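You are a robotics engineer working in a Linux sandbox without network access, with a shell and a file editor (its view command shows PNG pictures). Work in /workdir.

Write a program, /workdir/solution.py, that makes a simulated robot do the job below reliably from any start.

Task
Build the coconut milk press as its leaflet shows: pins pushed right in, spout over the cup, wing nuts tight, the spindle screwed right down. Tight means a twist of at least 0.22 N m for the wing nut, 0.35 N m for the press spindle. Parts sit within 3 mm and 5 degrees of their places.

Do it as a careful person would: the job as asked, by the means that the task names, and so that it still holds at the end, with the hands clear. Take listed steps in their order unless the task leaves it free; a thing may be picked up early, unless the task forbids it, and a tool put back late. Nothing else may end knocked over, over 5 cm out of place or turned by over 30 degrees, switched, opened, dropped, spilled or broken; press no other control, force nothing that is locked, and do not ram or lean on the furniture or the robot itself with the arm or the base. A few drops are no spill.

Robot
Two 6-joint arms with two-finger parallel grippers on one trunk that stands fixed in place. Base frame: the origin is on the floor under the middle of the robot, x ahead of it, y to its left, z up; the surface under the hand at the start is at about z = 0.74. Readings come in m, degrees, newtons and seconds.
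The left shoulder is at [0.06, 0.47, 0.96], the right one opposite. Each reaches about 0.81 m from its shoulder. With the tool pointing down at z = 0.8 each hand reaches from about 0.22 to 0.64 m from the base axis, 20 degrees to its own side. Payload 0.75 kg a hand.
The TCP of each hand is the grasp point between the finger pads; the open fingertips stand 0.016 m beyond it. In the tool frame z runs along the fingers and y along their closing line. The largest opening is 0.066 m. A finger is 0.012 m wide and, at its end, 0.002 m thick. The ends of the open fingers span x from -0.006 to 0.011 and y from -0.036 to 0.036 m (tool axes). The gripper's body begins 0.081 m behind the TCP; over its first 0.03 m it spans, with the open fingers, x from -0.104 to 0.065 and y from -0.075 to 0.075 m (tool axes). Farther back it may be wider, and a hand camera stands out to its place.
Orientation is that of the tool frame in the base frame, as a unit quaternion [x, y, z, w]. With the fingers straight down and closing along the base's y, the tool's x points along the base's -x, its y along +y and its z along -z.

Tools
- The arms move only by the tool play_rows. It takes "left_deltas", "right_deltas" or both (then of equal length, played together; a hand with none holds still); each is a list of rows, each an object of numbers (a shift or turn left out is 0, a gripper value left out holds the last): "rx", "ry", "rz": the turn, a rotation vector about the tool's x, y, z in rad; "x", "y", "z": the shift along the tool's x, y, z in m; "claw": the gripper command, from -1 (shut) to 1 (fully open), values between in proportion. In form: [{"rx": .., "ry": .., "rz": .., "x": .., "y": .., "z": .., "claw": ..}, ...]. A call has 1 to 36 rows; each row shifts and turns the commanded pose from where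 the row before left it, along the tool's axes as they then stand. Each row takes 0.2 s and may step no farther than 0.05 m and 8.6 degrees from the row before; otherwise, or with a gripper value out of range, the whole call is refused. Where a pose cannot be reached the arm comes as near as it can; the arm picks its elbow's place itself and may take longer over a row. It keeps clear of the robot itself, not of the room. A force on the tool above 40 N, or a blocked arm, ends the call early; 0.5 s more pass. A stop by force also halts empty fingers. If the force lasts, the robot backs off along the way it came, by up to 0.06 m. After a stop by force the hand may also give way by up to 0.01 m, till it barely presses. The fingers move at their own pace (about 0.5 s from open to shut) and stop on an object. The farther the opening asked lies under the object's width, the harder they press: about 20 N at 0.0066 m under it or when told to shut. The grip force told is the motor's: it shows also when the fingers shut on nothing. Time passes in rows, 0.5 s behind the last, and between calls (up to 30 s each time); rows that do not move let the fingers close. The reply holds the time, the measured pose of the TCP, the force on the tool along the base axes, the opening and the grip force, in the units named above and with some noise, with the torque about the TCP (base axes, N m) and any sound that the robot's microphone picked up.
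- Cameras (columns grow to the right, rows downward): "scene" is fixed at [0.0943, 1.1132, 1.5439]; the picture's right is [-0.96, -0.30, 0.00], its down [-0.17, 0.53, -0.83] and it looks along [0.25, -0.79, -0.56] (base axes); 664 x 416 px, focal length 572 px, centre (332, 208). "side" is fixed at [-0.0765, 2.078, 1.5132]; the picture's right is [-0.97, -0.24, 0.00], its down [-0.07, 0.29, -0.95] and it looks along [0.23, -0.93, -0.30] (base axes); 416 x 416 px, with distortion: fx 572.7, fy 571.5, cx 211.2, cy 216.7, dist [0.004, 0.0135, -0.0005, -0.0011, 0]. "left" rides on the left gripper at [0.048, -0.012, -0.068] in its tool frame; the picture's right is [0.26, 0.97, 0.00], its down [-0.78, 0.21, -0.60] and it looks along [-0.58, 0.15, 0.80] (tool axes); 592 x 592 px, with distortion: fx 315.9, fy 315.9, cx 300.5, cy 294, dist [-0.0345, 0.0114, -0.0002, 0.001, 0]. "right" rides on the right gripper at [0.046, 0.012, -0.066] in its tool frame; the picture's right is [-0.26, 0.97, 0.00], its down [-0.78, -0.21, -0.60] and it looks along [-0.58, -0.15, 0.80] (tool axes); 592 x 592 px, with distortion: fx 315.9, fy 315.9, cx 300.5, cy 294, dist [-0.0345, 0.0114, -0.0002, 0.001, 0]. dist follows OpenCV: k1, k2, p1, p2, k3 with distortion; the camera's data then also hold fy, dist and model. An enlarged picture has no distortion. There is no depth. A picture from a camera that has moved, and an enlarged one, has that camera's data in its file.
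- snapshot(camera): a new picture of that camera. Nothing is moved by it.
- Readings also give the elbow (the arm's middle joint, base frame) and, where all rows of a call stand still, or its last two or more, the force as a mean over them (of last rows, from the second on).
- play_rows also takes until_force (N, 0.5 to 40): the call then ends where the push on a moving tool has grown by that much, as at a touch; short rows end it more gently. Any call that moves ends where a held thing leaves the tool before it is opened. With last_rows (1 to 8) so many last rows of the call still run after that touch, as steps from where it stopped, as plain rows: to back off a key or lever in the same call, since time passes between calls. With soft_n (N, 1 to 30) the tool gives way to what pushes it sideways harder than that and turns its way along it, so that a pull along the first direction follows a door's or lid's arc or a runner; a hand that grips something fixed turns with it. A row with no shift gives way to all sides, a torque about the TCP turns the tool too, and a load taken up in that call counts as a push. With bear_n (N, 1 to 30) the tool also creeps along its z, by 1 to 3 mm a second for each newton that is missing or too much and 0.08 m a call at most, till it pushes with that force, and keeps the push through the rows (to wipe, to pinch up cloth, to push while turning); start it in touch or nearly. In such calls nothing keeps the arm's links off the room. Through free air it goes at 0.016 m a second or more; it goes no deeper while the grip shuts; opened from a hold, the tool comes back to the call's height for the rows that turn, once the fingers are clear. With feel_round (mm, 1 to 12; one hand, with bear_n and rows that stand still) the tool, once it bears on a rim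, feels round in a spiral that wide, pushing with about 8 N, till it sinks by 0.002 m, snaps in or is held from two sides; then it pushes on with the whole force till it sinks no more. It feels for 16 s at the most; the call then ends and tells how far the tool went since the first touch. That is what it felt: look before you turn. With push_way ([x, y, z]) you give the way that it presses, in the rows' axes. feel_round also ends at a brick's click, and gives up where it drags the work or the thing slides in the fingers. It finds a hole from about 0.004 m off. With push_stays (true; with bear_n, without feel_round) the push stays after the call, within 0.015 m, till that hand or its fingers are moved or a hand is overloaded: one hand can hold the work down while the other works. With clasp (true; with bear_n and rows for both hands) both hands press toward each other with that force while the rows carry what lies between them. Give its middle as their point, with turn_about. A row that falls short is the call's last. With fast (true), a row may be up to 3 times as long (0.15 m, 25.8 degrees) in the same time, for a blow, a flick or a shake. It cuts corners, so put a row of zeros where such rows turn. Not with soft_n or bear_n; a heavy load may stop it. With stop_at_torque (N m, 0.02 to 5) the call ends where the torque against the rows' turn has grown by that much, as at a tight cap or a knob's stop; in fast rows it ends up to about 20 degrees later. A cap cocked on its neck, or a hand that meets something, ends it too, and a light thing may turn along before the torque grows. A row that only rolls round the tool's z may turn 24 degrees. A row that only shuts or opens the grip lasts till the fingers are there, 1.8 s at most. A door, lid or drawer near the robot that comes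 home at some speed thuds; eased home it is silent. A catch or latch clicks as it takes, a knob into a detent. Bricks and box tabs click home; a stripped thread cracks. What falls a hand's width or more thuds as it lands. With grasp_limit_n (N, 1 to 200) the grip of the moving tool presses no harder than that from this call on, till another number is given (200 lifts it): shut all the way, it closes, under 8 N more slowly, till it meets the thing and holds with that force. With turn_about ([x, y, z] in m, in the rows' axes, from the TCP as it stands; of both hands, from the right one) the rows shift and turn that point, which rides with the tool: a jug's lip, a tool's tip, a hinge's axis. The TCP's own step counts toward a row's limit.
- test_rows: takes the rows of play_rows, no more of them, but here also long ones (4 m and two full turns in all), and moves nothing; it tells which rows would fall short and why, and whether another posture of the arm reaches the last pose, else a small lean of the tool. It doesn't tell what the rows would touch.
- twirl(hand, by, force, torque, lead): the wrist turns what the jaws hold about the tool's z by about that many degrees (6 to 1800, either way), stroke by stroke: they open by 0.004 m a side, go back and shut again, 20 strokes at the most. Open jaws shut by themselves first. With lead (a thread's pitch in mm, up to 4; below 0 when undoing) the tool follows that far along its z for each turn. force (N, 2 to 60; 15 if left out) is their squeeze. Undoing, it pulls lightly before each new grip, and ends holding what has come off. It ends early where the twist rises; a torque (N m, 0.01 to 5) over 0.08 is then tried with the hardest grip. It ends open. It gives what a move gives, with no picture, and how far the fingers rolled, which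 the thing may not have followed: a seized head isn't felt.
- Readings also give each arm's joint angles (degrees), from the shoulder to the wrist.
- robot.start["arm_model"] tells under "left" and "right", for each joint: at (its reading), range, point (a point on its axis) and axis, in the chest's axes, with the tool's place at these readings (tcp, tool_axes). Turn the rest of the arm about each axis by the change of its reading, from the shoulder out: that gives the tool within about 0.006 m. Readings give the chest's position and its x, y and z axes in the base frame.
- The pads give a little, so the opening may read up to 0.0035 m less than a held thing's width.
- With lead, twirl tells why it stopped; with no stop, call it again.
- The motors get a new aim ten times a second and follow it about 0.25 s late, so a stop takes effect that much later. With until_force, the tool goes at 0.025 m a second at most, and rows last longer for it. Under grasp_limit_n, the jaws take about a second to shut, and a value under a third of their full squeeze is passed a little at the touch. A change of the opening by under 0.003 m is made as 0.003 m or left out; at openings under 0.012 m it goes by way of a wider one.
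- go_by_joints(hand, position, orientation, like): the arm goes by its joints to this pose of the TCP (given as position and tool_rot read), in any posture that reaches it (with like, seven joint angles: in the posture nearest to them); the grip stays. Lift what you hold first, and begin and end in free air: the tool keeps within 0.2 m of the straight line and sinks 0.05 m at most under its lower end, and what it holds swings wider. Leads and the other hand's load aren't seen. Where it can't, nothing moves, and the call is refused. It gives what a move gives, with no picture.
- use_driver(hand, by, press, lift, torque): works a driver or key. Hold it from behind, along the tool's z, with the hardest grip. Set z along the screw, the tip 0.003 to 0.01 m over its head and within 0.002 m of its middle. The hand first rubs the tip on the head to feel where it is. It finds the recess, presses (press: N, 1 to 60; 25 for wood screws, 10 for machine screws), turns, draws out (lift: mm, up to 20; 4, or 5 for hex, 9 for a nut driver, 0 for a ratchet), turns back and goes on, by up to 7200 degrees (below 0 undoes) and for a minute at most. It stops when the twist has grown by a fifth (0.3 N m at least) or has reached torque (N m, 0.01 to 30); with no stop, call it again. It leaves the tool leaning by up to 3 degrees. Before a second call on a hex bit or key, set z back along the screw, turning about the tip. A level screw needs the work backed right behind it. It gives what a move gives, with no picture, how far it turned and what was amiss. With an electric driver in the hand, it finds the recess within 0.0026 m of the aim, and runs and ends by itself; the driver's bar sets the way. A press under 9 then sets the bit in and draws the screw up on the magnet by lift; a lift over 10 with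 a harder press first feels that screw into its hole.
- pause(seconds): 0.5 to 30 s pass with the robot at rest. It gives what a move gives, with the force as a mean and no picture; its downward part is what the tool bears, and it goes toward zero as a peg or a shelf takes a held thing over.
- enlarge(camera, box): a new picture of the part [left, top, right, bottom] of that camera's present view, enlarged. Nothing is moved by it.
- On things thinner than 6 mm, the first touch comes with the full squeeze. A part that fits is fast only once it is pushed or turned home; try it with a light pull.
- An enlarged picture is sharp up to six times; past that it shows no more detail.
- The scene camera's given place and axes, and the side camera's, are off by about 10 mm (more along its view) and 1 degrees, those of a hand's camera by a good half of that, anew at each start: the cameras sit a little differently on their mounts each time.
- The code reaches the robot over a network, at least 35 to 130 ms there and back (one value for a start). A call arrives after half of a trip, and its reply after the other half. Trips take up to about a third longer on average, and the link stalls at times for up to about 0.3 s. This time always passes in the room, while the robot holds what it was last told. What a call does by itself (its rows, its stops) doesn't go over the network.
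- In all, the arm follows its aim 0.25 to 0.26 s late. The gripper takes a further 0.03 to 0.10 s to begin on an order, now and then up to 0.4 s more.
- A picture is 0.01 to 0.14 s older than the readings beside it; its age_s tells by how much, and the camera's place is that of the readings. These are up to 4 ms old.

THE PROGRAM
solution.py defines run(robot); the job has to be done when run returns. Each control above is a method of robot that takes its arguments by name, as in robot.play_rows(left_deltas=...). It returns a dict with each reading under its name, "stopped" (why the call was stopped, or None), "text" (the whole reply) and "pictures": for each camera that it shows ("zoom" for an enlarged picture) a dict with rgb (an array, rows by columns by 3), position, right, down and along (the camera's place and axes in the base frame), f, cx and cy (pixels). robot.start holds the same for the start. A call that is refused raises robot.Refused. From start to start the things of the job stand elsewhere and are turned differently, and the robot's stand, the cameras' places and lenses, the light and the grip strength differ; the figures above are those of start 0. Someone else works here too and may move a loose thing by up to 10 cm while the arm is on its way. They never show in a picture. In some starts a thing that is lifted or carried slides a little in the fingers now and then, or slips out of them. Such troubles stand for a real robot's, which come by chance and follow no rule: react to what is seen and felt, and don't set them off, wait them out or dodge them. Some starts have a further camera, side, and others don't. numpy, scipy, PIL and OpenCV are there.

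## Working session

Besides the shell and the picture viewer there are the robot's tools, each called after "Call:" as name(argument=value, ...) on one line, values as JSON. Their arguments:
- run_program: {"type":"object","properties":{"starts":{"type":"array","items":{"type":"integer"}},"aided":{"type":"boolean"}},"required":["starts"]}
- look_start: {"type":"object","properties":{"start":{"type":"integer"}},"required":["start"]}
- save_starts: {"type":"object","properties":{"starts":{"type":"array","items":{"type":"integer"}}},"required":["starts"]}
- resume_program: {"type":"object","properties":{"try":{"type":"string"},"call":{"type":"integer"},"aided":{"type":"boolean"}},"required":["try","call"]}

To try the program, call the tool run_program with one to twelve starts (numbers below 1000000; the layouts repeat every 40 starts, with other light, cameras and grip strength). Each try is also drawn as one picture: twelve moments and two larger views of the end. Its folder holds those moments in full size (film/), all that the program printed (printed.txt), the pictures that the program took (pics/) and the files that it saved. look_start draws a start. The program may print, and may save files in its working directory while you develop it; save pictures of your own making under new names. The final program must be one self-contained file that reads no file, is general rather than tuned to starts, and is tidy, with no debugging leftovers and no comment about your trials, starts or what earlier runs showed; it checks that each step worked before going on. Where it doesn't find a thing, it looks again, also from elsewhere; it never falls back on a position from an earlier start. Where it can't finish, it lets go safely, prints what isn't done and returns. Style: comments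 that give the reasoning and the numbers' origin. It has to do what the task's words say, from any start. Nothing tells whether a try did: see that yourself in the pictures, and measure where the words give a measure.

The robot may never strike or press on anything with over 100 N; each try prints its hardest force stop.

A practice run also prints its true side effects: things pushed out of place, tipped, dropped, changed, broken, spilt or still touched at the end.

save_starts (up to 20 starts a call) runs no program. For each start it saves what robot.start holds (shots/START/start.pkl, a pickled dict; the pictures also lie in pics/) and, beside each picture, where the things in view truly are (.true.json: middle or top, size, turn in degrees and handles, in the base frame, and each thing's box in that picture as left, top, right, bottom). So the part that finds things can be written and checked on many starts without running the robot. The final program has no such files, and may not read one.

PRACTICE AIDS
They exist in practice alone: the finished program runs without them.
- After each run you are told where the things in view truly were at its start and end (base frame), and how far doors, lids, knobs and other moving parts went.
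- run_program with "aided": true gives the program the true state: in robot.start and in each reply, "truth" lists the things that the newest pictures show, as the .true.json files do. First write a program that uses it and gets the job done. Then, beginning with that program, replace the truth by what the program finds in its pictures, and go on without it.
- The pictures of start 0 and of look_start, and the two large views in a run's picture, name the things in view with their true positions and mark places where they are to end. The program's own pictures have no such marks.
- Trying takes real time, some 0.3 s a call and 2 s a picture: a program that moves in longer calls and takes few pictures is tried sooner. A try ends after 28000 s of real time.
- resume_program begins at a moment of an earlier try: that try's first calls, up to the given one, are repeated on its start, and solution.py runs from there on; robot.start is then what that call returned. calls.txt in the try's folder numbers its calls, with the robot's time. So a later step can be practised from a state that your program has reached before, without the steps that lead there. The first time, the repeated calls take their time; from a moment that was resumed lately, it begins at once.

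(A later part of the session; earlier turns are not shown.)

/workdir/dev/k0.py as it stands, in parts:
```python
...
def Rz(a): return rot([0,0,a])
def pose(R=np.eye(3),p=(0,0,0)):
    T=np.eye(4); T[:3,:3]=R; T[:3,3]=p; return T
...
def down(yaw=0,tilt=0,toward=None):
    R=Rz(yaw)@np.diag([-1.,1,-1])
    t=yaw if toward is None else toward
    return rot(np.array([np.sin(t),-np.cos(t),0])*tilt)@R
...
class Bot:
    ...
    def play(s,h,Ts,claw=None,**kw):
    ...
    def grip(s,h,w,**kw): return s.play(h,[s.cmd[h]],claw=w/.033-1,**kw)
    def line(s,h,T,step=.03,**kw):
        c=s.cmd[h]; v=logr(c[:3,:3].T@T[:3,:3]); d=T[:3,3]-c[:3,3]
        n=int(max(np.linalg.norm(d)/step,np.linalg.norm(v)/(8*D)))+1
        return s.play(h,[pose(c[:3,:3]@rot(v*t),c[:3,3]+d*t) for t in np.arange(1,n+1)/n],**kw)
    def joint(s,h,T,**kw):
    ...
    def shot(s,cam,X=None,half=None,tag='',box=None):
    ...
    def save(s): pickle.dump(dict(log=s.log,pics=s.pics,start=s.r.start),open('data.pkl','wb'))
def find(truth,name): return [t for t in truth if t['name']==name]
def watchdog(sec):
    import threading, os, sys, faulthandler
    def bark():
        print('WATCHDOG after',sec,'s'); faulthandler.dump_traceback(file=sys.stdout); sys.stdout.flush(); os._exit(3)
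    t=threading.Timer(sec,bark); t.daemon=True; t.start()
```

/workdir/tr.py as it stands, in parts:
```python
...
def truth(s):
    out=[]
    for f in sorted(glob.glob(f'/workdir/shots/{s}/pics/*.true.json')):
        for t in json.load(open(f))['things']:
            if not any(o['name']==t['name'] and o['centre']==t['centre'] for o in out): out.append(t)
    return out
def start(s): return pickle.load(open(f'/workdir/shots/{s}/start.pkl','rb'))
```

```bash
cd /workdir; cat src/20_fit.py; cat dev/k0.py
```

```text
# ---------------------------------------------------------------- fitting shapes to pictures

class View:
    """An undistorted picture with the camera's pose C, and the things that stand in its way."""

    BINS = 8  # edge directions told apart in the coarse search

    def __init__(self, picture, C):
        self.rgb, self.C = picture["rgb"], C
        self.f, self.centre = picture["f"], np.array([picture["cx"], picture["cy"]]) - 0.5
        self.limit = np.array(self.rgb.shape[1::-1]) - 1
        self.blinds = []  # (shape, pose, margin)
        self.cache = {}

    @property
    def eye(self):
        return self.C[:3, 3]

    def project(self, points):
        p = (points - self.eye) @ self.C[:3, :3]
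        depth = np.maximum(p[..., 2:], 1e-3)
        return self.centre + self.f * p[..., :2] / depth, depth[..., 0]

    def rays(self, uv):
        uv = np.asarray(uv, float)
        return np.concatenate([(uv - self.centre) / self.f, np.ones_like(uv[..., :1])], -1) @ self.C[:3, :3].T

    def on_level(self, uv, z):
        """Where the lines of sight through these pixels meet the height z."""
        rays = self.rays(uv)
        return self.eye + rays * ((z - self.eye[2]) / np.minimum(rays[..., 2:], -1e-3))

    def sees(self, points, border=3, blinds=()):
        uv, _ = self.project(points)
        seen = ((uv > border) & (uv < self.limit - border)).all(1)
        for shape, T, margin in itertools.chain(self.blinds, blinds):
            back = inv(T)
            seen[seen] = ~shape.hides(carry(back, self.eye), carry(back, points[seen]), margin)
        return seen

    def gradients(self, level=0):
        """Colour gradients of the picture halved so many times, and the size of their noise."""
        if level not in self.cache:
            image = self.rgb.astype(np.float32)
            for _ in range(level):
                image = cv2.pyrDown(image)
            image = cv2.GaussianBlur(image, (0, 0), 0.6 if level else 0.9)
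            gx, gy = (cv2.Sobel(image, cv2.CV_32F, *d, scale=1 / 8) for d in ((1, 0), (0, 1)))
            noise = np.median(norm(gx[::5, ::5], axis=2))
            self.cache[level] = gx, gy, max(float(noise), 0.4)
        return self.cache[level]

    def responses(self, level):
        """For each edge direction a map, 0 to 1, of how clearly such an edge lies near a pixel."""
        if ("responses", level) not in self.cache:
            gx, gy, noise = self.gradients(level)
            xx, xy, yy = (np.einsum("ijk,ijk->ij", a, b) for a, b in ((gx, gx), (gx, gy), (gy, gy)))
            power = np.sqrt((xx - yy) ** 2 + 4 * xy ** 2) + 1e-6
            strength = np.sqrt(power)
            # Dividing by the surroundings' strength thins wide edges and mutes busy textures.
            clear = power / (power + (2.5 * noise + 1) ** 2 + 0.7 * cv2.blur(strength, (7, 7)) ** 2)
            c, s = (xx - yy) / power, 2 * xy / power
            maps = []
            for a in np.arange(self.BINS) * 2 * np.pi / self.BINS:
                agree = np.maximum(c * np.float32(np.cos(a)) + s * np.float32(np.sin(a)), 0)
                m = cv2.dilate(clear * agree * agree, cv2.getStructuringElement(cv2.MORPH_CROSS, (3, 3)))
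                m[[0, -1]] = m[:, [0, -1]] = 0.25  # outside the picture nothing is known
                maps.append(m)
            self.cache["responses", level] = np.array(maps)
        return self.cache["responses", level]

    def edges_across(self, uv, normals, reach, level=0):
        """Up to four edges that cross each search line: offsets (full-size pixels) and clearness."""
        gx, gy, noise = self.gradients(level)
        scale = 2 ** level
        steps = np.arange(-int(reach / scale) - 2, int(reach / scale) + 3, dtype=np.float32)
        grid = (uv[:, None] / scale + steps[:, None] * normals[:, None]).astype(np.float32)
        nx, ny = normals.T.astype(np.float32)[..., None, None]
        across = along = 0
        for side in (-1.5, 0, 1.5):
            at = grid + np.float32(side) * np.concatenate([-ny, nx], 2)
            a, b = (cv2.remap(g, at, None, cv2.INTER_LINEAR) for g in (gx, gy))
            across, along = across + (a * nx + b * ny) / 3, along + (b * nx - a * ny) / 3
        g, slant = norm(across, axis=2), norm(along, axis=2)[:, 1:-1]
        before, here, after = g[:, :-2], g[:, 1:-1], g[:, 2:]
        peak = (here > before) & (here >= after) & (slant < 0.5 * here)
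        clear = peak * here ** 2 / (here ** 2 + (3 * noise + 0.6) ** 2)
        offsets = steps[1:-1] + 0.5 * (after - before) / np.maximum(2 * here - before - after, 1e-6) * peak
        best = np.argsort(-clear, 1)[:, :4]
        return np.take_along_axis(offsets, best, 1) * scale, np.take_along_axis(clear, best, 1)


class Trace:
    """The edges of a shape at pose T as a view would show them."""

    def __init__(self, view, shape, T, blinds=(), most=500):
        points, seen = shape.edges_from(carry(inv(T), view.eye))
        points = carry(T, points)
        whole = max(seen.sum(), 1)
        seen[seen] = view.sees(points[seen], blinds=blinds)
        self.share = seen.sum() / whole
        index = np.flatnonzero(seen)
        if len(index) > most:
            index = index[np.linspace(0, len(index) - 1, most).astype(int)]
        uv, depth = view.project(points[index])
        along = view.project(points[index] + 1e-4 * shape.tangents[index] @ T[:3, :3].T)[0] - uv
        # An edge that points at the camera has no direction in the picture.
        keep = norm(along, axis=1) * depth / view.f > 0.2e-4
        self.index, self.uv, self.depth = index[keep], uv[keep], depth[keep]
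        self.points, self.normals = points[self.index], unit(along[keep] @ [[0, 1], [-1, 0]])
        self.blur = shape.blur[self.index] * view.f / self.depth
        # Pixels across the edge for each metre that the sample moves, then for each unit of pose.
        off_axis = ((self.uv - view.centre) * self.normals).sum(1) / view.f
        self.slope = np.column_stack([self.normals, -off_axis]) @ view.C[:3, :3].T * (view.f / self.depth)[:, None]
        self.J = np.hstack([self.slope, cross(self.points - carry(T, shape.middle), self.slope)])

    def __len__(self):
        return len(self.index)


class Fit:
    """A pose with its covariance (about the shape's middle), and how well the picture bears it
    out: score is the share of the expected edges that were found, share the part that was in view."""

    def __init__(self, T, cov, score=0.0, share=0.0, surprise=0.0):
        self.T, self.cov, self.score, self.share, self.surprise = T, cov, score, share, surprise

    @property
    def merit(self):
        return self.score - 0.004 * self.surprise


def assign(offsets, clear, expected, width):
    """Each sample's likeliest edge offset, and the chance that it has found its edge at all."""
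    w = clear * np.exp(-0.5 * ((offsets - expected[:, None]) / width[:, None]) ** 2)
    sharp = w ** 3 + 1e-30
    return (sharp * offsets).sum(1) / sharp.sum(1), w.max(1)


def refine(view, shape, T, prior, blinds=(), reach=6.0):
    """Pull the shape's edges onto the picture's, from T on, weighing them against the prior Fit."""
    firm = np.linalg.inv(prior.cov)
    reaches = [reach * 0.5 ** k for k in range(4) if reach * 0.5 ** k > 4] + [3.5, 2.5]
    for reach in reaches:
        trace = Trace(view, shape, T, blinds, 500 if reach < 3 else 250)
        if len(trace) < 12:
            return Fit(prior.T, prior.cov)
        offsets, clear = view.edges_across(trace.uv, trace.normals, reach + 2, int(reach > 9))
        away = change(prior.T, T, shape.middle)
        step = np.zeros(6)
        for width in (0.6 * reach, 0.45 * reach, 0.35 * reach):
            width = np.hypot(width, trace.blur)
            target, found = assign(offsets, clear, trace.J @ step, width)
            # Neighbouring samples share their errors, so they count as at most 60 of their own.
            weight = found / width ** 2 * min(1, 60 / len(trace))
            information = firm + trace.J.T @ (trace.J * weight[:, None])
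            step = np.linalg.solve(information, trace.J.T @ (weight * target) - firm @ away)
        T = nudged(T, step, carry(T, shape.middle))
    found = assign(offsets, clear, trace.J @ step, np.hypot(1.3, trace.blur))[1]
    away += step
    return Fit(T, np.linalg.inv(information), found.sum() / (len(trace) + 4), trace.share, away @ firm @ away)


def scan(view, shape, prior, blinds=(), tries=40, keep=3):
    """Coarse search: poses drawn from the prior are each slid over the picture.
    Gives the best few as (response, pose, pixels of the search grid)."""
    trace = Trace(view, shape, prior.T, blinds, 120)
    if len(trace) < 12:
        return []
    middle = carry(prior.T, shape.middle)
    arms = trace.points - middle
    basis = np.eye(6) * 1e-5
    moves = (view.project(trace.points + basis[:, None, :3] + cross(basis[:, None, 3:], arms))[0] - trace.uv) / 1e-5
    slide = moves.mean(1).T
    slide_cov = slide @ prior.cov @ slide.T
    gain = prior.cov @ slide.T @ np.linalg.inv(slide_cov)
    draws = np.random.default_rng(0).standard_normal((tries, 6)) @ np.linalg.cholesky(prior.cov).T * 1.2
    draws[0] = 0
    draws -= draws @ slide.T @ gain.T  # what is left once the slide is taken out
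    warps = np.einsum("kp,pnd->knd", draws, moves)
    width = 3 * np.sqrt(np.diag(slide_cov))
    level = int(np.clip(np.log2(max(np.sqrt((warps ** 2).mean()) / 2.5, width.max() / 24, 1)) + 0.5, 0, 3))
    scale = 2 ** level
    maps = view.responses(level)
    rows, columns = maps.shape[1:]
    bins = np.round(np.arctan2(*trace.normals.T[::-1]) / np.pi * view.BINS).astype(int) % view.BINS
    half = np.minimum(np.ceil(width / scale), 60).astype(int)
    pad = half + 2
    padded = np.pad(maps, ((0, 0), (2 * pad[1],) * 2, (2 * pad[0],) * 2), constant_values=0.25)
    windows = np.lib.stride_tricks.sliding_window_view(padded, tuple(2 * half[::-1] + 1), (1, 2))
    grid = np.stack(np.meshgrid(*(np.arange(-h, h + 1) for h in half)), -1) * scale
    far = np.einsum("ijd,de,ije->ij", grid, np.linalg.inv(slide_cov), grid)
    results = []
    for draw, warp in zip(draws, warps):
        at = np.clip(np.round((trace.uv + warp) / scale), -pad, [columns + pad[0], rows + pad[1]]).astype(int)
        at += 2 * pad - half
        response = windows[bins, at[:, 1], at[:, 0]].mean(0) - 0.004 * far
        best = np.unravel_index(response.argmax(), response.shape)
        results.append((response[best], draw + gain @ grid[best], warp + grid[best]))
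    results.sort(key=lambda r: -r[0])
    chosen = []
    for r in results:
        if len(chosen) < keep and all(np.abs(r[2] - c[2]).mean() > scale for c in chosen):
            chosen.append(r)
    return [(response, nudged(prior.T, step, middle), scale) for response, step, _ in chosen]


def locate(view, shape, priors, blinds=(), tries=40, keep=3):
    """The best fit of a shape in a view, starting from one or more prior Fits."""
    starts = [(*s, prior) for prior in priors for s in scan(view, shape, prior, blinds, tries, keep)]
    starts.sort(key=lambda s: -s[0])
    fits = [refine(view, shape, T, prior, blinds, 3.5 * scale + 1.5) for _, T, scale, prior in starts[:keep + len(priors) // 4]]
    return max(fits, key=lambda f: f.merit, default=Fit(priors[0].T, priors[0].cov))
# early experiment helpers (not the final program)
import numpy as np, pickle, cv2, time
from scipy.spatial.transform import Rotation as Rot
np.set_printoptions(precision=4,suppress=True,linewidth=200)
D=np.pi/180
def rot(v): return Rot.from_rotvec(v).as_matrix()
def logr(R): return Rot.from_matrix(R).as_rotvec()
def Rx(a): return rot([a,0,0])
def Ry(a): return rot([0,a,0])
def Rz(a): return rot([0,0,a])
def pose(R=np.eye(3),p=(0,0,0)):
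    T=np.eye(4); T[:3,:3]=R; T[:3,3]=p; return T
def inv(T): return pose(T[:3,:3].T,-T[:3,:3].T@T[:3,3])
def unit(v): v=np.asarray(v,float); return v/np.linalg.norm(v)
L1=np.hypot(.3,.06); A0=np.arctan2(.06,.3); L2=.3; L3=.1997
LO=np.array([-175,-104,2,-175,-105,-175])*D; HI=np.array([175,70,178,175,126,175])*D
def sh(h): return np.array([.06,.47 if h=='left' else -.47,.96])
def qof(r,h):
    j=np.array(r[h+'_joint angles'])*D; s=-1 if h=='left' else 1
    return np.array([s*j[0],j[1],j[3],s*j[4],j[5],s*j[6]])
def Tof(r,h): return pose(Rot.from_quat(r[h+'_tool_rot']).as_matrix(),r[h+'_position'])
def fk(h,q,jac=False):
    R1=Rz(q[0]); S=sh(h); E=S+R1@Ry(q[1]+A0)@[0,0,L1]; R3=R1@Ry(q[1]+q[2]); W=E+R3[:,2]*L2
    R4=R3@Rz(q[3]); R=R4@Ry(q[4])@Rz(q[5]); p=W+R[:,2]*L3
    if not jac: return pose(R,p)
    ax=np.array([[0,0,1],R1[:,1],R1[:,1],R3[:,2],R4[:,1],R[:,2]]); pt=np.array([S,S,E,W,W,W])
    return pose(R,p),np.vstack([np.cross(ax,p-pt).T,ax.T]),ax,pt
def ik(h,T,flip=False):
    W=T[:3,3]-T[:3,2]*L3-sh(h); q1=np.arctan2(W[1],W[0]); r=np.hypot(W[0],W[1]); d=np.linalg.norm(W)
    c=(d*d-L1*L1-L2*L2)/(2*L1*L2)
    if abs(c)>1: return None
    e=np.arccos(c); a=np.arctan2(r,W[2])-np.arctan2(L2*np.sin(e),L1+L2*np.cos(e))
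    q2=a-A0; q3=e+A0; M=(Rz(q1)@Ry(q2+q3)).T@T[:3,:3]; s=-1 if flip else 1
    q=np.array([q1,q2,q3,np.arctan2(s*M[1,2],s*M[0,2]),s*np.arccos(M[2,2]),np.arctan2(s*M[2,1],-s*M[2,0])])
    return q if np.all(q>=LO) and np.all(q<=HI) else None
def down(yaw=0,tilt=0,toward=None):
    R=Rz(yaw)@np.diag([-1.,1,-1])
    t=yaw if toward is None else toward
    return rot(np.array([np.sin(t),-np.cos(t),0])*tilt)@R
CAM={'left':np.array([.048,-.012,-.068]),'right':np.array([.046,.012,-.066])}
def look(h,X,dist,R):
    return pose(R,np.array(X)-R@(CAM[h]+dist*unit([-.22,0,.98])))
class Bot:
    def __init__(s,robot):
        s.r=robot; s.last=robot.start; s.cmd={h:Tof(robot.start,h) for h in('left','right')}; s.log=[]; s.pics=[]
    def q(s,h): return qof(s.last,h)
    def T(s,h): return Tof(s.last,h)
    def play(s,h,Ts,claw=None,**kw):
        rows=[]; c=s.cmd[h]
        for T in Ts:
            d=inv(c)@T; v=logr(d[:3,:3]); c=T
            rows.append(dict(x=d[0,3],y=d[1,3],z=d[2,3],rx=v[0],ry=v[1],rz=v[2]))
            rows[-1]={k:float(x) for k,x in rows[-1].items()}
            if claw is not None: rows[-1]['claw']=float(claw)
        for i in range(0,len(rows),36):
            s.last=s.r.play_rows(**{h+'_deltas':rows[i:i+36]},**kw)
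            if s.last['stopped']: print('STOP',s.last['stopped']); break
        s.cmd[h]=c; s.log.append((h,c,{k:v for k,v in s.last.items() if k not in('pictures',)}))
        return s.last
    def grip(s,h,w,**kw): return s.play(h,[s.cmd[h]],claw=w/.033-1,**kw)
    def line(s,h,T,step=.03,**kw):
        c=s.cmd[h]; v=logr(c[:3,:3].T@T[:3,:3]); d=T[:3,3]-c[:3,3]
        n=int(max(np.linalg.norm(d)/step,np.linalg.norm(v)/(8*D)))+1
        return s.play(h,[pose(c[:3,:3]@rot(v*t),c[:3,3]+d*t) for t in np.arange(1,n+1)/n],**kw)
    def joint(s,h,T,**kw):
        a=ik(h,s.cmd[h]); b=ik(h,T)
        if b is None: print('unreachable',h,T[:3,3]); return None
        n=1
        while True:
            Ts=[fk(h,a+(b-a)*t) for t in np.arange(n+1)/n]
            ds=[inv(u)@v for u,v in zip(Ts,Ts[1:])]
            if all(np.linalg.norm(d[:3,3])<.045 and np.linalg.norm(logr(d[:3,:3]))<8.3*D for d in ds): break
            n+=1
        return s.play(h,Ts[1:],**kw)
    def shot(s,cam,X=None,half=None,tag='',box=None):
        if X is not None:
            if cam in CAM:
                p0=s.r.start['pictures'][cam]; M=inv(Tof(s.r.start,cam))@pose(np.array([p0['right'],p0['down'],p0['along']]).T,p0['position']); C=s.T(cam)@M
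            else:
                p0=s.r.start['pictures'][cam]; C=pose(np.array([p0['right'],p0['down'],p0['along']]).T,p0['position'])
            x=inv(C)@[*X,1]; u=p0['cx']+p0['f']*x[0]/x[2]; v=p0['cy']+p0['f']*x[1]/x[2]; k=p0['f']*half/x[2]
            H,W=p0['rgb'].shape[:2]
            box=[int(np.clip(u-k,0,W-20)),int(np.clip(v-k,0,H-20)),int(np.clip(u+k,20,W)),int(np.clip(v+k,20,H))]
        r=s.r.snapshot(camera=cam) if box is None else s.r.enlarge(camera=cam,box=box)
        p=dict(list(r['pictures'].values())[0]); p['png']=cv2.imencode('.png',p.pop('rgb'))[1]
        p.update(cam=cam,tag=tag,read={k:v for k,v in s.last.items() if k not in('pictures','text','arm_model')},cmd=dict(s.cmd),truth=r.get('truth'))
        s.pics.append(p); return p
    def save(s): pickle.dump(dict(log=s.log,pics=s.pics,start=s.r.start),open('data.pkl','wb'))
def find(truth,name): return [t for t in truth if t['name']==name]
def watchdog(sec):
    import threading, os, sys, faulthandler
    def bark():
        print('WATCHDOG after',sec,'s'); faulthandler.dump_traceback(file=sys.stdout); sys.stdout.flush(); os._exit(3)
    t=threading.Timer(sec,bark); t.daemon=True; t.start()
```

```bash
cd /workdir; cat dev/m_parts.py dev/meas.py dev/m_base4.py dev/m_base.py dev/c2.py dev/dd.py; cat solution.py; cat tr.py
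```

```text
from m_base2 import *
from tr import truth
def cup(r=27,h=38,ri=25.5,fl=2,rb=25.5,rf=24.5):
    s=Shape(2); s.round(r,h-1,h,bore=ri,edges='tT'); s.round(min(rb,r),fl,h-1,bore=max(rf,ri)-.0 if max(rf,ri)<rb-.6 else rb-.6,edges=''); s.round(rb,0,fl,edges='b',blur=.2); s.circle(rf,fl)
    for k in range(12): s.outline(k*3*Z+Z,(k*3+3)*Z,rb+(r-rb)*(k*3+2)/h)
    return s.finish()
def pan(r=60,h=30,ri=57.5,fl=11,z0=8,L=86,w=11,wi=8.5,sh=26,lr=43.5,lR=50,lw=3.5,lh=21):
    s=Shape(3); s.round(r,fl,h,bore=ri,edges=''); s.round(r,z0,fl,edges=''); s.outline(z0*Z,h*Z,r); s.round(30,0,z0,edges='')
    for R,z in((r,h),(ri,h),(ri,fl),(r,z0)): s.circle(R,z,arc=(-167,167))
    for sg in(1,-1):
        s.prism(rectangle(-L,-r-1,sg*wi,sg*w),z0,sh,edges='')
        s.line([-L,sg*w,sh],[-r-1,sg*w,sh]); s.line([-L,sg*wi,sh],[-r-1,sg*wi,sh]); s.line([-L,sg*wi,fl],[-r-1,sg*wi,fl]);s.line([-L,sg*w,z0],[-r-1,sg*w,z0]); s.line([-L,sg*w,z0],[-L,sg*w,sh])
    s.line([-L,-wi,fl],[-L,wi,fl])
    for k in range(4): s.prism(rectangle(lr,lR,-lw,lw),fl,lh,turn(Z,(45+90*k)*DEG),edges='tb',blur=.3)
    return s.finish()
def basket(r=42.5,h=65,ri=40):
    s=Shape(2.5); s.round(r,0,h,bore=ri,edges='tTBbs'); return s.finish()
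def plunger(r=39,t=8,rs=10,h=74,rt=8,ch=2):
    s=Shape(2); s.round(r,0,t,edges='tb'); s.round(rs,t,h-ch,edges='s'); s.circle(rt,h); s.circle(rs,h-ch,blur=.3); s.circle(rs,t,blur=.4); return s.finish()
def post(a=8,h=140,H=166,r=4,zl=24,zh=16,rh=3.3,rt=3):
    s=Shape(2); s.prism(square(a),0,h,edges='t'); s.round(r,h,H-1.2,edges='bs'); s.circle(rt,H); s.loop(square(a),zl)
    for p in square(a): s.line([*p,19],[*p,h])
    s.circle(rh,-a,shift(0,0,zh)@ALONG_X,arc=(90,270)); return s.finish()
def pin(R=8.08,L=20,r=3,tip=31,ch=3,rt=1.3):
    s=Shape(1); s.prism(np.array([R*level(k*60*DEG)[:2] for k in range(6)]),-L,0,blur=.1); s.round(r,0,tip-ch,edges='s'); s.circle(rt,tip)
    return s.finish()
def nut(r=8.5,h=13,ri=4,t=1.6,ax=8.5,az=4.5,bx=19,bz=11,cx=21,cz=21,dx=15,dz=23,ex=7,ez=13):
    s=Shape(1); s.round(r,0,h,bore=ri,edges='tbsTB')
    for sg in(1,-1): s.prism(np.array([[ax,az],[bx,bz],[cx,cz],[dx,dz],[ex,ez]])*[sg,1],-t,t,turn(X,np.pi/2),edges='tb',blur=.1)
    return s.finish()
def head(L=96,w=15,h=16,r=15,H=26,ri=8.7,hy=80,hr=4.5):
    s=Shape(2.5); s.prism(rectangle(-w,w,-L,L),0,h); s.round(r,h,H,bore=ri,edges='tbsT')
    for y in(hy,-hy): s.circle(hr,h,shift(0,y))
    return s.finish()
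def spindle(r=7.7,z1=42,R=12,H=86,zb=76,rb=4.5,k0=31,k1=55,rk=7.5,rt=5.5):
    s=Shape(1.5); s.round(r,2,z1,edges='s',blur=.3); s.circle(rt,0); s.round(R,z1,H); F=shift(0,0,zb)@ALONG_Y
    s.round(rb,-k0,k0,F,edges='s')
    for sg in(1,-1):
        G=F@turn(X,np.pi*(sg<0)); s.round(rk,k0+1.5,k1-2,G,edges='sb'); s.circle(rk-2,k1,G,blur=.3)
    return s.finish()
def board(w=125,l=150,t=8,px=100,p1=85,p2=25,a=14,ph=26,ai=10,sx=90,sy=-60,sr=17,sH=50,si=9):
    s=Shape(3); s.prism(rectangle(-l,l,-w,w),0,t,blur=.3)
    for y in(p1,p2): s.prism(square(a),t,ph,shift(px,y)); s.loop(square(ai),ph,shift(px,y))
    s.round(sr,t,sH,shift(sx,sy),bore=si,edges='tbsT'); return s.finish()
def poses(name,t,S):
    c=np.array(t['centre']); y=t['yaw']*DEG; out=[]
    if name in('white milk cup','press basket','press plunger','drip pan','press post','press crosshead','press frame board'): Rs=[rot(Z*(y+np.pi/2))]
    elif name=='locking pin': Rs=[rot(Z*(y+k*np.pi))@ALONG_Y[:3,:3]@rot(Z*j*30*DEG) for k in(0,1) for j in (0,1)]
    else:
        b=rot(Z*np.pi/2) if name=='press spindle' else np.eye(3)
        Rs=[rot(Z*(y+k*np.pi))@rot(X*t['tilt']*DEG)@b for k in(0,1)]
    return [pose(R,c-R@S.middle) for R in Rs]
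B={'white milk cup':(cup,['r','h']),'drip pan':(pan,['r','h']),'press basket':(basket,['r','h']),'press plunger':(plunger,['r','h']),'press post':(post,['H','h']),'locking pin':(pin,['tip','L']),'wing nut':(nut,['r']),'press crosshead':(head,['L']),'press spindle':(spindle,['R','H']),'press frame board':(board,['w','l'])}
def gather(name,S,runs=(('006_start4',4),('006_start10',10)),wide=(14,3.5)):
    items=[]
    for run,s in runs:
        n=0
        for p in load(run)['pics']:
            if p['tag']==name or name=='press frame board' and p['tag'] in('press post','press crosshead','press spindle'):
                ts=[t for t in truth(s) if t['name']==name]; v=View(p,Cof(p))
                if len(ts)>1: ts=[min(ts,key=lambda t:norm(v.project(np.array(t['centre']))[0]-296))]
                tl=max(wide[1],ts[0]['tilt'] if ts[0]['tilt']<30 else 0)
                f=locate(v,S,[Fit(T,spread(wide[0],[tl,tl,wide[1]])) for T in poses(name,ts[0],S)],tries=80)
                for k in range(2):
                    g=locate(v,S,[Fit(f.T,spread(4,2.5))],tries=60,keep=4)
                    if g.score>f.score: f=g
                items.append([v,f.T,f.score])
    items.sort(key=lambda i:-i[2]); return items
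if __name__=='__main__':
    ims=[]
    for name in (sys.argv[1:] or B):
        f,fix=B[name]; P=defaults(f)
        for it in range(2):
            items=gather(name,f(**P)); items=items[:max(8,len(items)*2//3)]
            if it: print(name,np.array([i[2] for i in items]))
            bundle(f,P,[k for k in P if k not in fix],items,(14,12,10,8,6,4,3,2.5) if it==0 else (6,4,3,2.5,2.5),verbose=it)
        for i in (items[0],items[4]):
            S=f(**P); im=draw(i[0],S,i[1]); u=Trace(i[0],S,i[1]).uv; a=np.maximum(u.min(0)-15,0).astype(int); b=(u.max(0)+15).astype(int); ims.append(np.ascontiguousarray(im[a[1]:b[1],a[0]:b[0]]))
    mont(ims,'../v/i3.png',cols=5,size=380)
# parametric measuring of shapes
import os; os.environ['OMP_NUM_THREADS']=os.environ['OPENBLAS_NUM_THREADS']='1'
for f in ('00_head','10_shape','20_fit'): exec(open(f'/workdir/src/{f}.py').read())
from dd import *
np.set_printoptions(precision=2,suppress=True,linewidth=200)
def Cof(p):
    R=np.array([p['right'],p['down'],p['along']]).T; u,_,v=np.linalg.svd(R); return pose(u@v,p['position'])
def draw(view,shape,T,im=None,blinds=(),col=(0,255,0)):
    if im is None: im=np.ascontiguousarray(view.rgb[...,::-1])
    t=Trace(view,shape,T,blinds,5000)
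    for u in t.uv: cv2.circle(im,tuple((u*16).round().astype(int)),12,col,-1,cv2.LINE_AA,4)
    return im
def bundle(build,P,free,items,reaches=(10,8,6,4,3,2.5,2.5),verbose=True):
    "items: list of [view,T]; refines P and poses"
    for reach in reaches:
        S=build(**P); dS=[]
        for k in free:
            S2=build(**{**P,k:P[k]+1e-3}); dS.append(S2 if len(S2.points)==len(S.points) else S)
        H=np.eye(len(free))*.05; g=np.zeros(len(free)); back=[]; sc=[]
        for it in items:
            v,T=it[:2]; t=Trace(v,S,T,most=3000)
            if len(t)<15: continue
            eye=carry(inv(T),v.eye); p0=S.edges_from(eye)[0][t.index]
            Jp=np.array([(((s.edges_from(eye)[0][t.index]-p0)@T[:3,:3].T)*t.slope).sum(1)/1e-3 for s in dS]).T
            o,c=v.edges_across(t.uv,t.normals,reach+2); w0=np.hypot(.45*reach,t.blur); tg,fd=assign(o,c,np.zeros(len(t)),w0); w=fd/w0**2
            A=t.J.T@(t.J*w[:,None])+np.linalg.inv(spread(5,2)); B=t.J.T@(Jp*w[:,None]); a=t.J.T@(w*tg)
            Ai=np.linalg.inv(A); H+=Jp.T@(Jp*w[:,None])-B.T@Ai@B; g+=Jp.T@(w*tg)-B.T@Ai@a; back.append((it,Ai,B,a)); sc.append(fd.mean())
        d=np.linalg.solve(H,g)
        for k,x in zip(free,d): P[k]+=x
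        for it,Ai,B,a in back: it[1]=nudged(it[1],Ai@(a-B@d),carry(it[1],S.middle))
    if verbose: print({k:round(float(P[k]),2) for k in free},'score %.2f'%np.mean(sc),len(sc))
    return P
from m_base2 import *
P=defaults(base); P.update(x0=-130,x1=66,h=12,rr=2.5,pr=52,ph=56,br=30.5,bz=47.3,bc=0,sy=80,sa=16.1,sb=14.3,sh=43.5,ca=14.5,cb=14.5,ch=47.4,si=10.2,cx=-94,cr=32,ci=29,cz=16,hz=28.2,hr=3.3)
S=base(**P); out=[]
for run,c,yaw in (('005_start23',[.406,-.003,.74],10),('005_start7',[.432,.056,.74],-3)):
    for p in load(run)['pics']:
        v=View(p,Cof(p)); T=pose(rot(Z*yaw*DEG),c)@shift(.032)
        f=locate(v,S,[Fit(T,spread(18,3))],tries=100)
        for k in range(3):
            g=locate(v,S,[Fit(f.T,spread(6,2.5))],tries=60,keep=4)
            if g.score<f.score+.02: break
            f=g
        f=refine(v,S,f.T,Fit(f.T,spread(10,3)),reach=3)
        out.append((run,p['cam'],p['read'],p['cmd'],v.C,inv(v.C)@f.T,f.score))
print(np.array([o[6] for o in out])); pickle.dump(out,open('calib.pkl','wb'))
from meas import *
def base(x0=-140,x1=56,w=102,h=10,rr=2,pr=46,ph=56,br=27,bz=48,bc=.8,sy=80,sa=15,sb=15,sh=40,ca=12,cb=15,ch=45,si=9,cx=-92,cr=31,ci=28,cz=14,hz=26,hr=3.5):
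    s=Shape(3)
    s.prism(rectangle(x0+.7,x1-.7,-w+.7,w-.7),0.7,h-.7,edges='')
    R=rectangle(x0+rr,x1-rr,-w+rr,w-rr)
    for a,b in zip(R,np.roll(R,-1,0)):
        for z in (rr,h-rr): s.outline([*a,z],[*b,z],rr,blur=.2)
    s.round(pr,h,bz,edges='b',blur=.3); s.round(pr,bz,ph,bore=br,edges='tB'); s.outline(h*Z,ph*Z,pr); s.circle(br+bc,ph)
    s.round(cr,h,cz,shift(cx),bore=ci,edges='tT')
    for y in (sy,-sy):
        F=shift(0,y)
        s.prism(rectangle(-sa,sa,-sb,sb),h,sh,F); s.prism(rectangle(-ca,ca,-cb,cb),sh,ch,F,edges='ts'); s.loop(square(si),ch,F)
        s.circle(hr,-sa,shift(0,y,hz)@ALONG_X)
    return s.finish()
if __name__=='__main__':
    d=load('005_start23'); S=base(); T=pose(rot(Z*10*DEG),[.406,-.003,.74])@shift(.042)
    ims=[]
    for i in (8,20,28,33,12,44):
        p=d['pics'][i]; v=View(p,Cof(p)); t=time.time()
        f=locate(v,S,[Fit(T,spread(14,2))]); f=refine(v,S,f.T,Fit(f.T,spread(10,3)),reach=10); print(i,f.score,time.time()-t)
        ims.append(draw(v,S,f.T))
    mont(ims,'../v/i1.png',cols=3)
import k0, pickle, numpy as np
from meas import *
from scipy.optimize import least_squares
data=pickle.load(open('calib.pkl','rb'))
import sys; from tr import start
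def grav(h,q):
    T,J,ax,pt=k0.fk(h,q,True); S,E,W=pt[0],pt[2],pt[3]
    ms=[(.8,(S+E)/2,2),(.75,(E+W)/2,4),(.85,W+T[:3,2]*.075-T[:3,0]*.008,6)]
    return np.array([sum(m*9.81*cross(c-pt[j],[0,0,-1])@ax[j] for m,c,n in ms if j<n) for j in range(6)])
for run,s,c,yaw in (('005_start23',23,[.406,-.003,.74],10),('005_start7',7,[.432,.056,.74],-3)):
  B=pose(rot(Z*yaw*DEG),c)@shift(.032)
  for h in HANDS:
    L=[d for d in data if d[0]==run and d[1]==h and d[6]>.72]
    S=start(s); M=inv(k0.Tof(S,h))@Cof(S['pictures'][h])
    Q=[k0.ik(h,d[4]@inv(M)) for d in L]; G=[grav(h,q) for q in Q]; E=[k0.ik(h,d[3][h])-q for d,q in zip(L,Q)]
    print(run,h,len(L))
    for mode in ('off','off+mount','off+mount+sag','off+mount+sag+play','all+scale'):
        def res(x):
            r=[]
            for d,q,g,e in zip(L,Q,G,E):
                dq=x[:6]*DEG+('sag' in mode or 'all' in mode)*x[12:18]*DEG*g+('play' in mode or 'all' in mode)*x[18:24]*DEG*np.tanh(g/.05)+('all' in mode)*x[24:30]*DEG*q
                Bp=k0.fk(h,q+dq)@nudged(M,np.r_[x[6:9]*MM,x[9:12]*DEG]*(mode!='off'))@d[5]
                r.append(change(B,Bp)*[1e3,1e3,1e3,57*3,57*3,57*3])
            return np.r_[np.ravel(r),x*.05]
        o=least_squares(res,np.zeros(30),loss='soft_l1'); r=o.fun[:-30].reshape(-1,6); x=o.x
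        print('  %-20s rms'%mode,np.sqrt((r**2).mean(0))/[1,1,1,3,3,3],*( [] if mode=='off' else ['off',x[:6],'mount',x[6:12],'sag',x[13:18],'play',x[19:24]]+([x[24:]] if 'all' in mode else [])))
import pickle, cv2, numpy as np, sys
sys.path.append('/workdir')
from mont import mont
def load(run):
    d=pickle.load(open(f'/workdir/runs/{run}/data.pkl','rb'))
    for p in d['pics']: p['rgb']=cv2.imdecode(p['png'],1)
    return d
def bgr(p): return np.ascontiguousarray(p['rgb'][...,::-1])
def lab(im,t):
    im=im.copy(); cv2.putText(im,str(t),(5,25),0,.8,(0,255,255),2); return im
import sys; sys.path.append('/workdir/dev')
from k0 import *
def run(robot):
    watchdog(900)
    t0=time.time(); b=Bot(robot); tr=robot.start['truth']
    tr=tr['things'] if isinstance(tr,dict) else tr
    rng=np.random.default_rng(2)
    park=lambda h:pose(down(0),[.33,.42 if h=='left' else -.42,1.05])
    for h in CAM: b.joint(h,park(h))
    plan={'left':[('white milk cup',.05),('drip pan',.095),('press basket',.07),('press plunger',.065)],
          'right':[('press post',.1),('locking pin',.04),('wing nut',.04),('press crosshead',.11),('press spindle',.075)]}
    for h in CAM:
        for name,half in plan[h]:
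            n=0; things=find(tr,name)
            for _ in range(3000):
                if n>=7: break
                B=np.array(things[n%len(things)]['centre'])
                hd=np.arctan2(*(B-sh(h))[[1,0]])
                R=down(hd+rng.uniform(-130,130)*D,rng.uniform(10,65)*D,hd+rng.uniform(-90,90)*D)
                T=look(h,B,rng.uniform(.2,.36),R)
                q=ik(h,T)
                if q is None or T[2,3]<.96 or q[2]<25*D or q[4]<15*D or T[0,3]>.58 or T[0,3]<.25: continue
                a=ik(h,b.cmd[h])
                if min(fk(h,a+(q-a)*t)[2,3] for t in np.linspace(0,1,20))<.955: continue
                b.joint(h,T); b.play(h,[T]); b.shot(h,B,half+.012,name); n+=1
        b.joint(h,park(h))
    # the right gripper seen by the left camera, level and square on
    G=np.array([.36,-.12,1.0])
    Tl=look('left',G+[0,0,.08],.36,down(-75*D,80*D,-75*D)); b.joint('left',Tl)
    for yaw in (15,105,-75):
        b.joint('right',pose(down(yaw*D),G)); b.play('right',[b.cmd['right']])
        b.shot('left',G+[0,0,.08],.15,'hand'); b.shot('left',G+[0,0,.025],.06,'hand')
    b.grip('right',0.0)
    for yaw in (15,105):
        b.joint('right',pose(down(yaw*D),G)); b.play('right',[b.cmd['right']])
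        b.shot('left',G+[0,0,.08],.15,'hand'); b.shot('left',G+[0,0,.025],.06,'hand')
    b.joint('left',park('left')); b.joint('right',pose(down(0),[.4,-.25,1.0]))
    for w in (0.,.016,.033,.05,.066):
        for h in CAM:
            b.grip(h,w); b.shot(h,tag='finger')
    b.save(); print('wall',time.time()-t0)
import json,glob,pickle,numpy as np
def truth(s):
    out=[]
    for f in sorted(glob.glob(f'/workdir/shots/{s}/pics/*.true.json')):
        for t in json.load(open(f))['things']:
            if not any(o['name']==t['name'] and o['centre']==t['centre'] for o in out): out.append(t)
    return out
def start(s): return pickle.load(open(f'/workdir/shots/{s}/start.pkl','rb'))
```

View /workdir/start0/pics/000_scene.png

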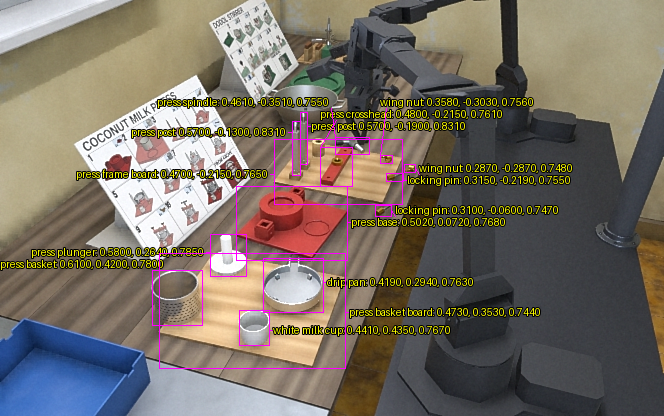

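```bash
cd /workdir; ls -t v | head -30; python3 -c "
from tr import *
import json
for t in truth(0): print(t)
"; cat shots/0/*.true.json 2>/dev/null | head -c 300; ls shots/0 shots/0/pics
```

```text
i3.png
i2.png
i1.png
h3.png
h2.png
h1.png
g1.png
f1.png
{'name': 'press base', 'centre': [0.502, 0.072, 0.768], 'size': [0.204, 0.196, 0.056], 'yaw': -97.0, 'tilt': 0, 'foot_top_z': [0.74, 0.796], 'box': [158, 142, 337, 327]}
{'name': 'white milk cup', 'centre': [0.441, 0.435, 0.767], 'size': [0.054, 0.054, 0.038], 'yaw': -168.0, 'tilt': 0, 'foot_top_z': [0.748, 0.786], 'box': [483, 270, 535, 306]}
{'name': 'drip pan', 'centre': [0.419, 0.294, 0.763], 'size': [0.12, 0.146, 0.03], 'yaw': 19.0, 'tilt': 0, 'foot_top_z': [0.748, 0.778], 'box': [360, 199, 487, 290]}
{'name': 'press basket', 'centre': [0.61, 0.42, 0.78], 'size': [0.085, 0.085, 0.065], 'yaw': -53.0, 'tilt': 0, 'foot_top_z': [0.748, 0.813], 'box': [400, 348, 429, 412]}
{'name': 'press plunger', 'centre': [0.58, 0.264, 0.785], 'size': [0.078, 0.078, 0.074], 'yaw': -107.0, 'tilt': 0, 'foot_top_z': [0.748, 0.822], 'box': [322, 309, 373, 369]}
{'name': 'press post', 'centre': [0.57, -0.13, 0.831], 'size': [0.016, 0.016, 0.166], 'yaw': -90.0, 'tilt': 0, 'foot_top_z': [0.748, 0.914], 'box': [-3, 320, 11, 326]}
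{'name': 'locking pin', 'centre': [0.31, -0.06, 0.747], 'size': [0.014, 0.051, 0.014], 'yaw': 154.0, 'tilt': 0, 'foot_top_z': [0.74, 0.754], 'box': [104, 7, 162, 65]}
{'name': 'press post', 'centre': [0.57, -0.19, 0.831], 'size': [0.016, 0.016, 0.166], 'yaw': -90.0, 'tilt': 0, 'foot_top_z': [0.748, 0.914]}
{'name': 'locking pin', 'centre': [0.315, -0.219, 0.755], 'size': [0.014, 0.051, 0.014], 'yaw': 138.0, 'tilt': 0, 'foot_top_z': [0.748, 0.762]}
{'name': 'press crosshead', 'centre': [0.48, -0.215, 0.761], 'size': [0.192, 0.034, 0.026], 'yaw': -90.0, 'tilt': 0, 'foot_top_z': [0.748, 0.774], 'box': [-3, 154, 79, 190]}
{'name': 'wing nut', 'centre': [0.287, -0.287, 0.748], 'size': [0.042, 0.017, 0.023], 'yaw': 81.0, 'tilt': 90, 'foot_top_z': [0.74, 0.757]}
{'name': 'wing nut', 'centre': [0.358, -0.303, 0.756], 'size': [0.042, 0.017, 0.023], 'yaw': 132.0, 'tilt': 90, 'foot_top_z': [0.748, 0.765]}
{'name': 'press spindle', 'centre': [0.461, -0.351, 0.755], 'size': [0.11, 0.024, 0.086], 'yaw': 40.0, 'tilt': 94, 'foot_top_z': [0.735, 0.775]}
{'name': 'press frame board', 'centre': [0.47, -0.215, 0.765], 'size': [0.25, 0.3, 0.05], 'yaw': -90.0, 'tilt': 0, 'foot_top_z': [0.74, 0.79], 'box': [-3, -1, 110, 190]}
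{'name': 'press basket board', 'centre': [0.473, 0.353, 0.744], 'size': [0.25, 0.3, 0.008], 'yaw': -87.0, 'tilt': 0, 'foot_top_z': [0.74, 0.748], 'box': [319, 153, 585, 362]}
shots/0:
pics
start.pkl

shots/0/pics:
000_left.json
000_left.png
000_left.true.json
000_right.json
000_right.png
000_right.true.json
000_scene.json
000_scene.png
000_scene.true.json
000_side.json
000_side.png
000_side.true.json
```

```bash
cd /workdir; cat > solution.py <<'E'
import sys; sys.path.append('/workdir/dev')
from k0 import *
def run(robot):
    watchdog(500)
    b=Bot(robot); tr=robot.start['truth']
    tr=tr['things'] if isinstance(tr,dict) else tr
    B=find(tr,'press base')[0]; yaw=(B['yaw']+90)*D
    O=np.array([*B['centre'][:2],.74])+Rz(yaw)@[.032,0,0]
    h='left'
    def say(t): 
        r=b.last; print(t,'cmd',b.cmd[h][:3,3],'at',np.array(r[h+'_position']),'F',r[h+'_contact_force'],'M',r[h+'_moment'],'w',r[h+'_grip_width'],r['stopped'])
    b.joint('right',pose(down(0),[.33,-.42,1.05]))
    S=O+Rz(yaw)@[0,.08,.03]
    R=down(yaw-90*D)
    b.joint(h,pose(R,S+[0,0,.1])); b.play(h,[b.cmd[h]]); say('over')
    b.shot(h)
    b.line(h,pose(R,S+[0,0,-.03]),step=.01,until_force=8); say('touch'); print(b.last['text'])
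    T=b.T(h); b.cmd[h]=T
    b.play(h,[T]*3); say('still')
    b.line(h,pose(T[:3,:3],T[:3,3]+[0,0,.008])); say('up8')
    b.grip(h,0); say('shut'); b.shot(h)
    for k in range(4):
        T=b.cmd[h]; b.line(h,pose(T[:3,:3],T[:3,3]+[-.02,0,0]),step=.01); say('drag')
    print(b.shot('scene')['truth'] and find(b.pics[-1]['truth'],'press base'))
    T=b.cmd[h]; b.line(h,pose(Rz(.3)@T[:3,:3],T[:3,3])); say('turn')
    print(find(b.shot('scene')['truth'],'press base'))
    for k in range(4):
        T=b.cmd[h]; b.line(h,pose(T[:3,:3],T[:3,3]+[0,0,.01]),step=.01); say('lift')
    print(find(b.shot('scene')['truth'],'press base'))
    T=b.cmd[h]; b.line(h,pose(T[:3,:3],T[:3,3]+[0,0,-.04]),step=.01); say('down')
    b.grip(h,.066);T=b.cmd[h]; b.line(h,pose(T[:3,:3],T[:3,3]+[0,0,.15]))
    b.grip(h,.03)
    r=robot.twirl(hand=h,by=400); print(r['text'])
    b.save()
E
```

```text
(no output)
```

Call:
run_program(starts=[0], aided=true)

```text
start 0: the program ran to its end; ended at 34 s after 26 calls; force stops 0; side effects: none; picture: runs/007_start0/film.png
truly, at the start (base frame, m): press base middle [0.502, 0.072, 0.768], turned -97.0 degrees; white milk cup middle [0.441, 0.435, 0.767], turned -168.0 degrees; drip pan middle [0.419, 0.294, 0.763], turned 19.0 degrees; press basket middle [0.61, 0.42, 0.78], turned -53.0 degrees; press plunger middle [0.58, 0.264, 0.785], turned -107.0 degrees; press post middle [0.57, -0.13, 0.831], turned -90.0 degrees; locking pin middle [0.31, -0.06, 0.747], turned 154.0 degrees; press post middle [0.57, -0.19, 0.831], turned -90.0 degrees; locking pin middle [0.315, -0.219, 0.755], turned 138.0 degrees; press crosshead middle [0.48, -0.215, 0.761], turned -90.0 degrees; wing nut middle [0.287, -0.287, 0.748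], turned 81.0 degrees; wing nut middle [0.358, -0.303, 0.756], turned 132.0 degrees; press spindle middle [0.461, -0.351, 0.755], turned 40.0 degrees; press frame board middle [0.47, -0.215, 0.765], turned -90.0 degrees; press basket board middle [0.473, 0.353, 0.744], turned -87.0 degrees
truly, at the end (base frame, m): press base middle [0.564, 0.033, 0.768], turned -98.0 degrees; white milk cup middle [0.441, 0.435, 0.767], turned -168.0 degrees; drip pan middle [0.419, 0.294, 0.763], turned 19.0 degrees; press basket middle [0.61, 0.42, 0.78], turned -53.0 degrees; press plunger middle [0.58, 0.264, 0.785], turned -107.0 degrees; press post middle [0.57, -0.13, 0.831], turned -90.0 degrees; locking pin middle [0.31, -0.06, 0.747], turned 154.0 degrees; press post middle [0.57, -0.19, 0.831], turned -90.0 degrees; locking pin middle [0.315, -0.219, 0.755], turned 138.0 degrees; press crosshead middle [0.48, -0.215, 0.761], turned -90.0 degrees; wing nut middle [0.287, -0.287, 0.748], turned 81.0 degrees; wing nut middle [0.358, -0.303, 0.756], turned 132.0 degrees; press spindle middle [0.461, -0.351, 0.755], turned 40.0 degrees; press basket board middle [0.473, 0.353, 0.744], turned -87.0 degrees; press leaflet middle [0.802, 0.098, 0.873], turned -96.0 degrees; press frame board middle [0.47, -0.215, 0.765], turned -90.0 degrees
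2 0.7747] at [0.5437 0.1461 0.7682] F [-2.0, 1.4, -1.0] M [-0.01, -0.09, 0.03] w 0.0 None
drag cmd [0.5262 0.1442 0.7747] at [0.5265 0.1476 0.7666] F [11.5, -7.9, -1.9] M [0.05, 0.06, -0.02] w 0.0 None
drag cmd [0.5062 0.1442 0.7747] at [0.5072 0.1477 0.7674] F [10.1, -6.9, -3.4] M [0.07, 0.04, -0.08] w 0.0 None
drag cmd [0.4862 0.1442 0.7747] at [0.4876 0.1467 0.7682] F [9.0, -6.0, -2.8] M [0.02, 0.05, -0.08] w 0.0 None
drag cmd [0.4662 0.1442 0.7747] at [0.4678 0.1466 0.7684] F [7.1, -5.4, -3.6] M [0.01, 0.03, -0.09] w 0.0 None
[{'name': 'press base', 'centre': [0.564, 0.033, 0.768], 'size': [0.204, 0.196, 0.056], 'yaw': -98.0, 'tilt': 0, 'foot_top_z': [0.74, 0.796]}]
turn cmd [0.4662 0.1442 0.7747] at [0.4673 0.1463 0.7688] F [5.4, -3.7, -3.0] M [0.06, -0.01, -0.05] w 0.0 None
[{'name': 'press base', 'centre': [0.564, 0.033, 0.768], 'size': [0.204, 0.196, 0.056], 'yaw': -98.0, 'tilt': 0, 'foot_top_z': [0.74, 0.796]}]
lift cmd [0.4662 0.1442 0.7847] at [0.4669 0.1463 0.7779] F [6.4, -4.4, -2.7] M [-0.05, -0.06, -0.08] w 0.0 None
lift cmd [0.4662 0.1442 0.7947] at [0.4661 0.1469 0.7869] F [4.6, -3.0, -3.8] M [0.0, -0.08, -0.08] w 0.0 None
lift cmd [0.4662 0.1442 0.8047] at [0.4651 0.1473 0.7962] F [4.0, -2.4, -2.7] M [0.0, -0.07, -0.09] w 0.0 None
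lift cmd [0.4662 0.1442 0.8147] at [0.4641 0.148  0.8051] F [0.5, -1.4, -3.5] M [-0.01, -0.06, -0.09] w 0.0 None
[{'name': 'press base', 'centre': [0.564, 0.033, 0.768], 'size': [0.204, 0.196, 0.056], 'yaw': -98.0, 'tilt': 0, 'foot_top_z': [0.74, 0.796]}]
down cmd [0.4662 0.1442 0.7747] at [0.4705 0.1438 0.7834] F [1.2, -0.5, 2.0] M [0.0, 0.09, -0.04] w 0.0 None
time_s: 33.5
left_position: [0.4643, 0.1473, 0.9164]
left_tool_rot: [0.64, 0.768, -0.002, -0.004]
left_contact_force: [2.2, -1.2, -1.4]
left_mean force: [2.08, -2.03, -2.24]
left_moment: [0.08, -0.01, 0.0]
left_grip_width: 0.0
left_grasp_force: 15.8
left_joint angles: [38.5, 35.8, 0.0, 64.3, 0.2, 80.4, -41.2]
left_elbow: [0.2348, 0.3311, 1.1689]
right_position: [0.3312, -0.4197, 1.0491]
right_tool_rot: [0.001, 1.0, 0.008, -0.001]
right_contact_force: [-0.2, 0.0, 0.2]
right_mean force: [0.06, 0.1, -0.01]
right_moment: [-0.02, -0.01, 0.01]
right_grip_width: 0.0659
right_grasp_force: 0.1
right_joint angles: [9.9, -15.7, 0.0, 108.8, 0.9, 86.9, 9.9]
right_elbow: [0.037, -0.474, 1.265]
chest position: [0.0001, -0.0, 0.96]
chest axes: [[1.0, 0.0, 0.0], [0.0, 1.0, 0.0], [0.0, 0.0, 1.0]]
fingers rolled: 0.0
strokes: 0
stopped: the jaws are shut, and hold nothing
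```

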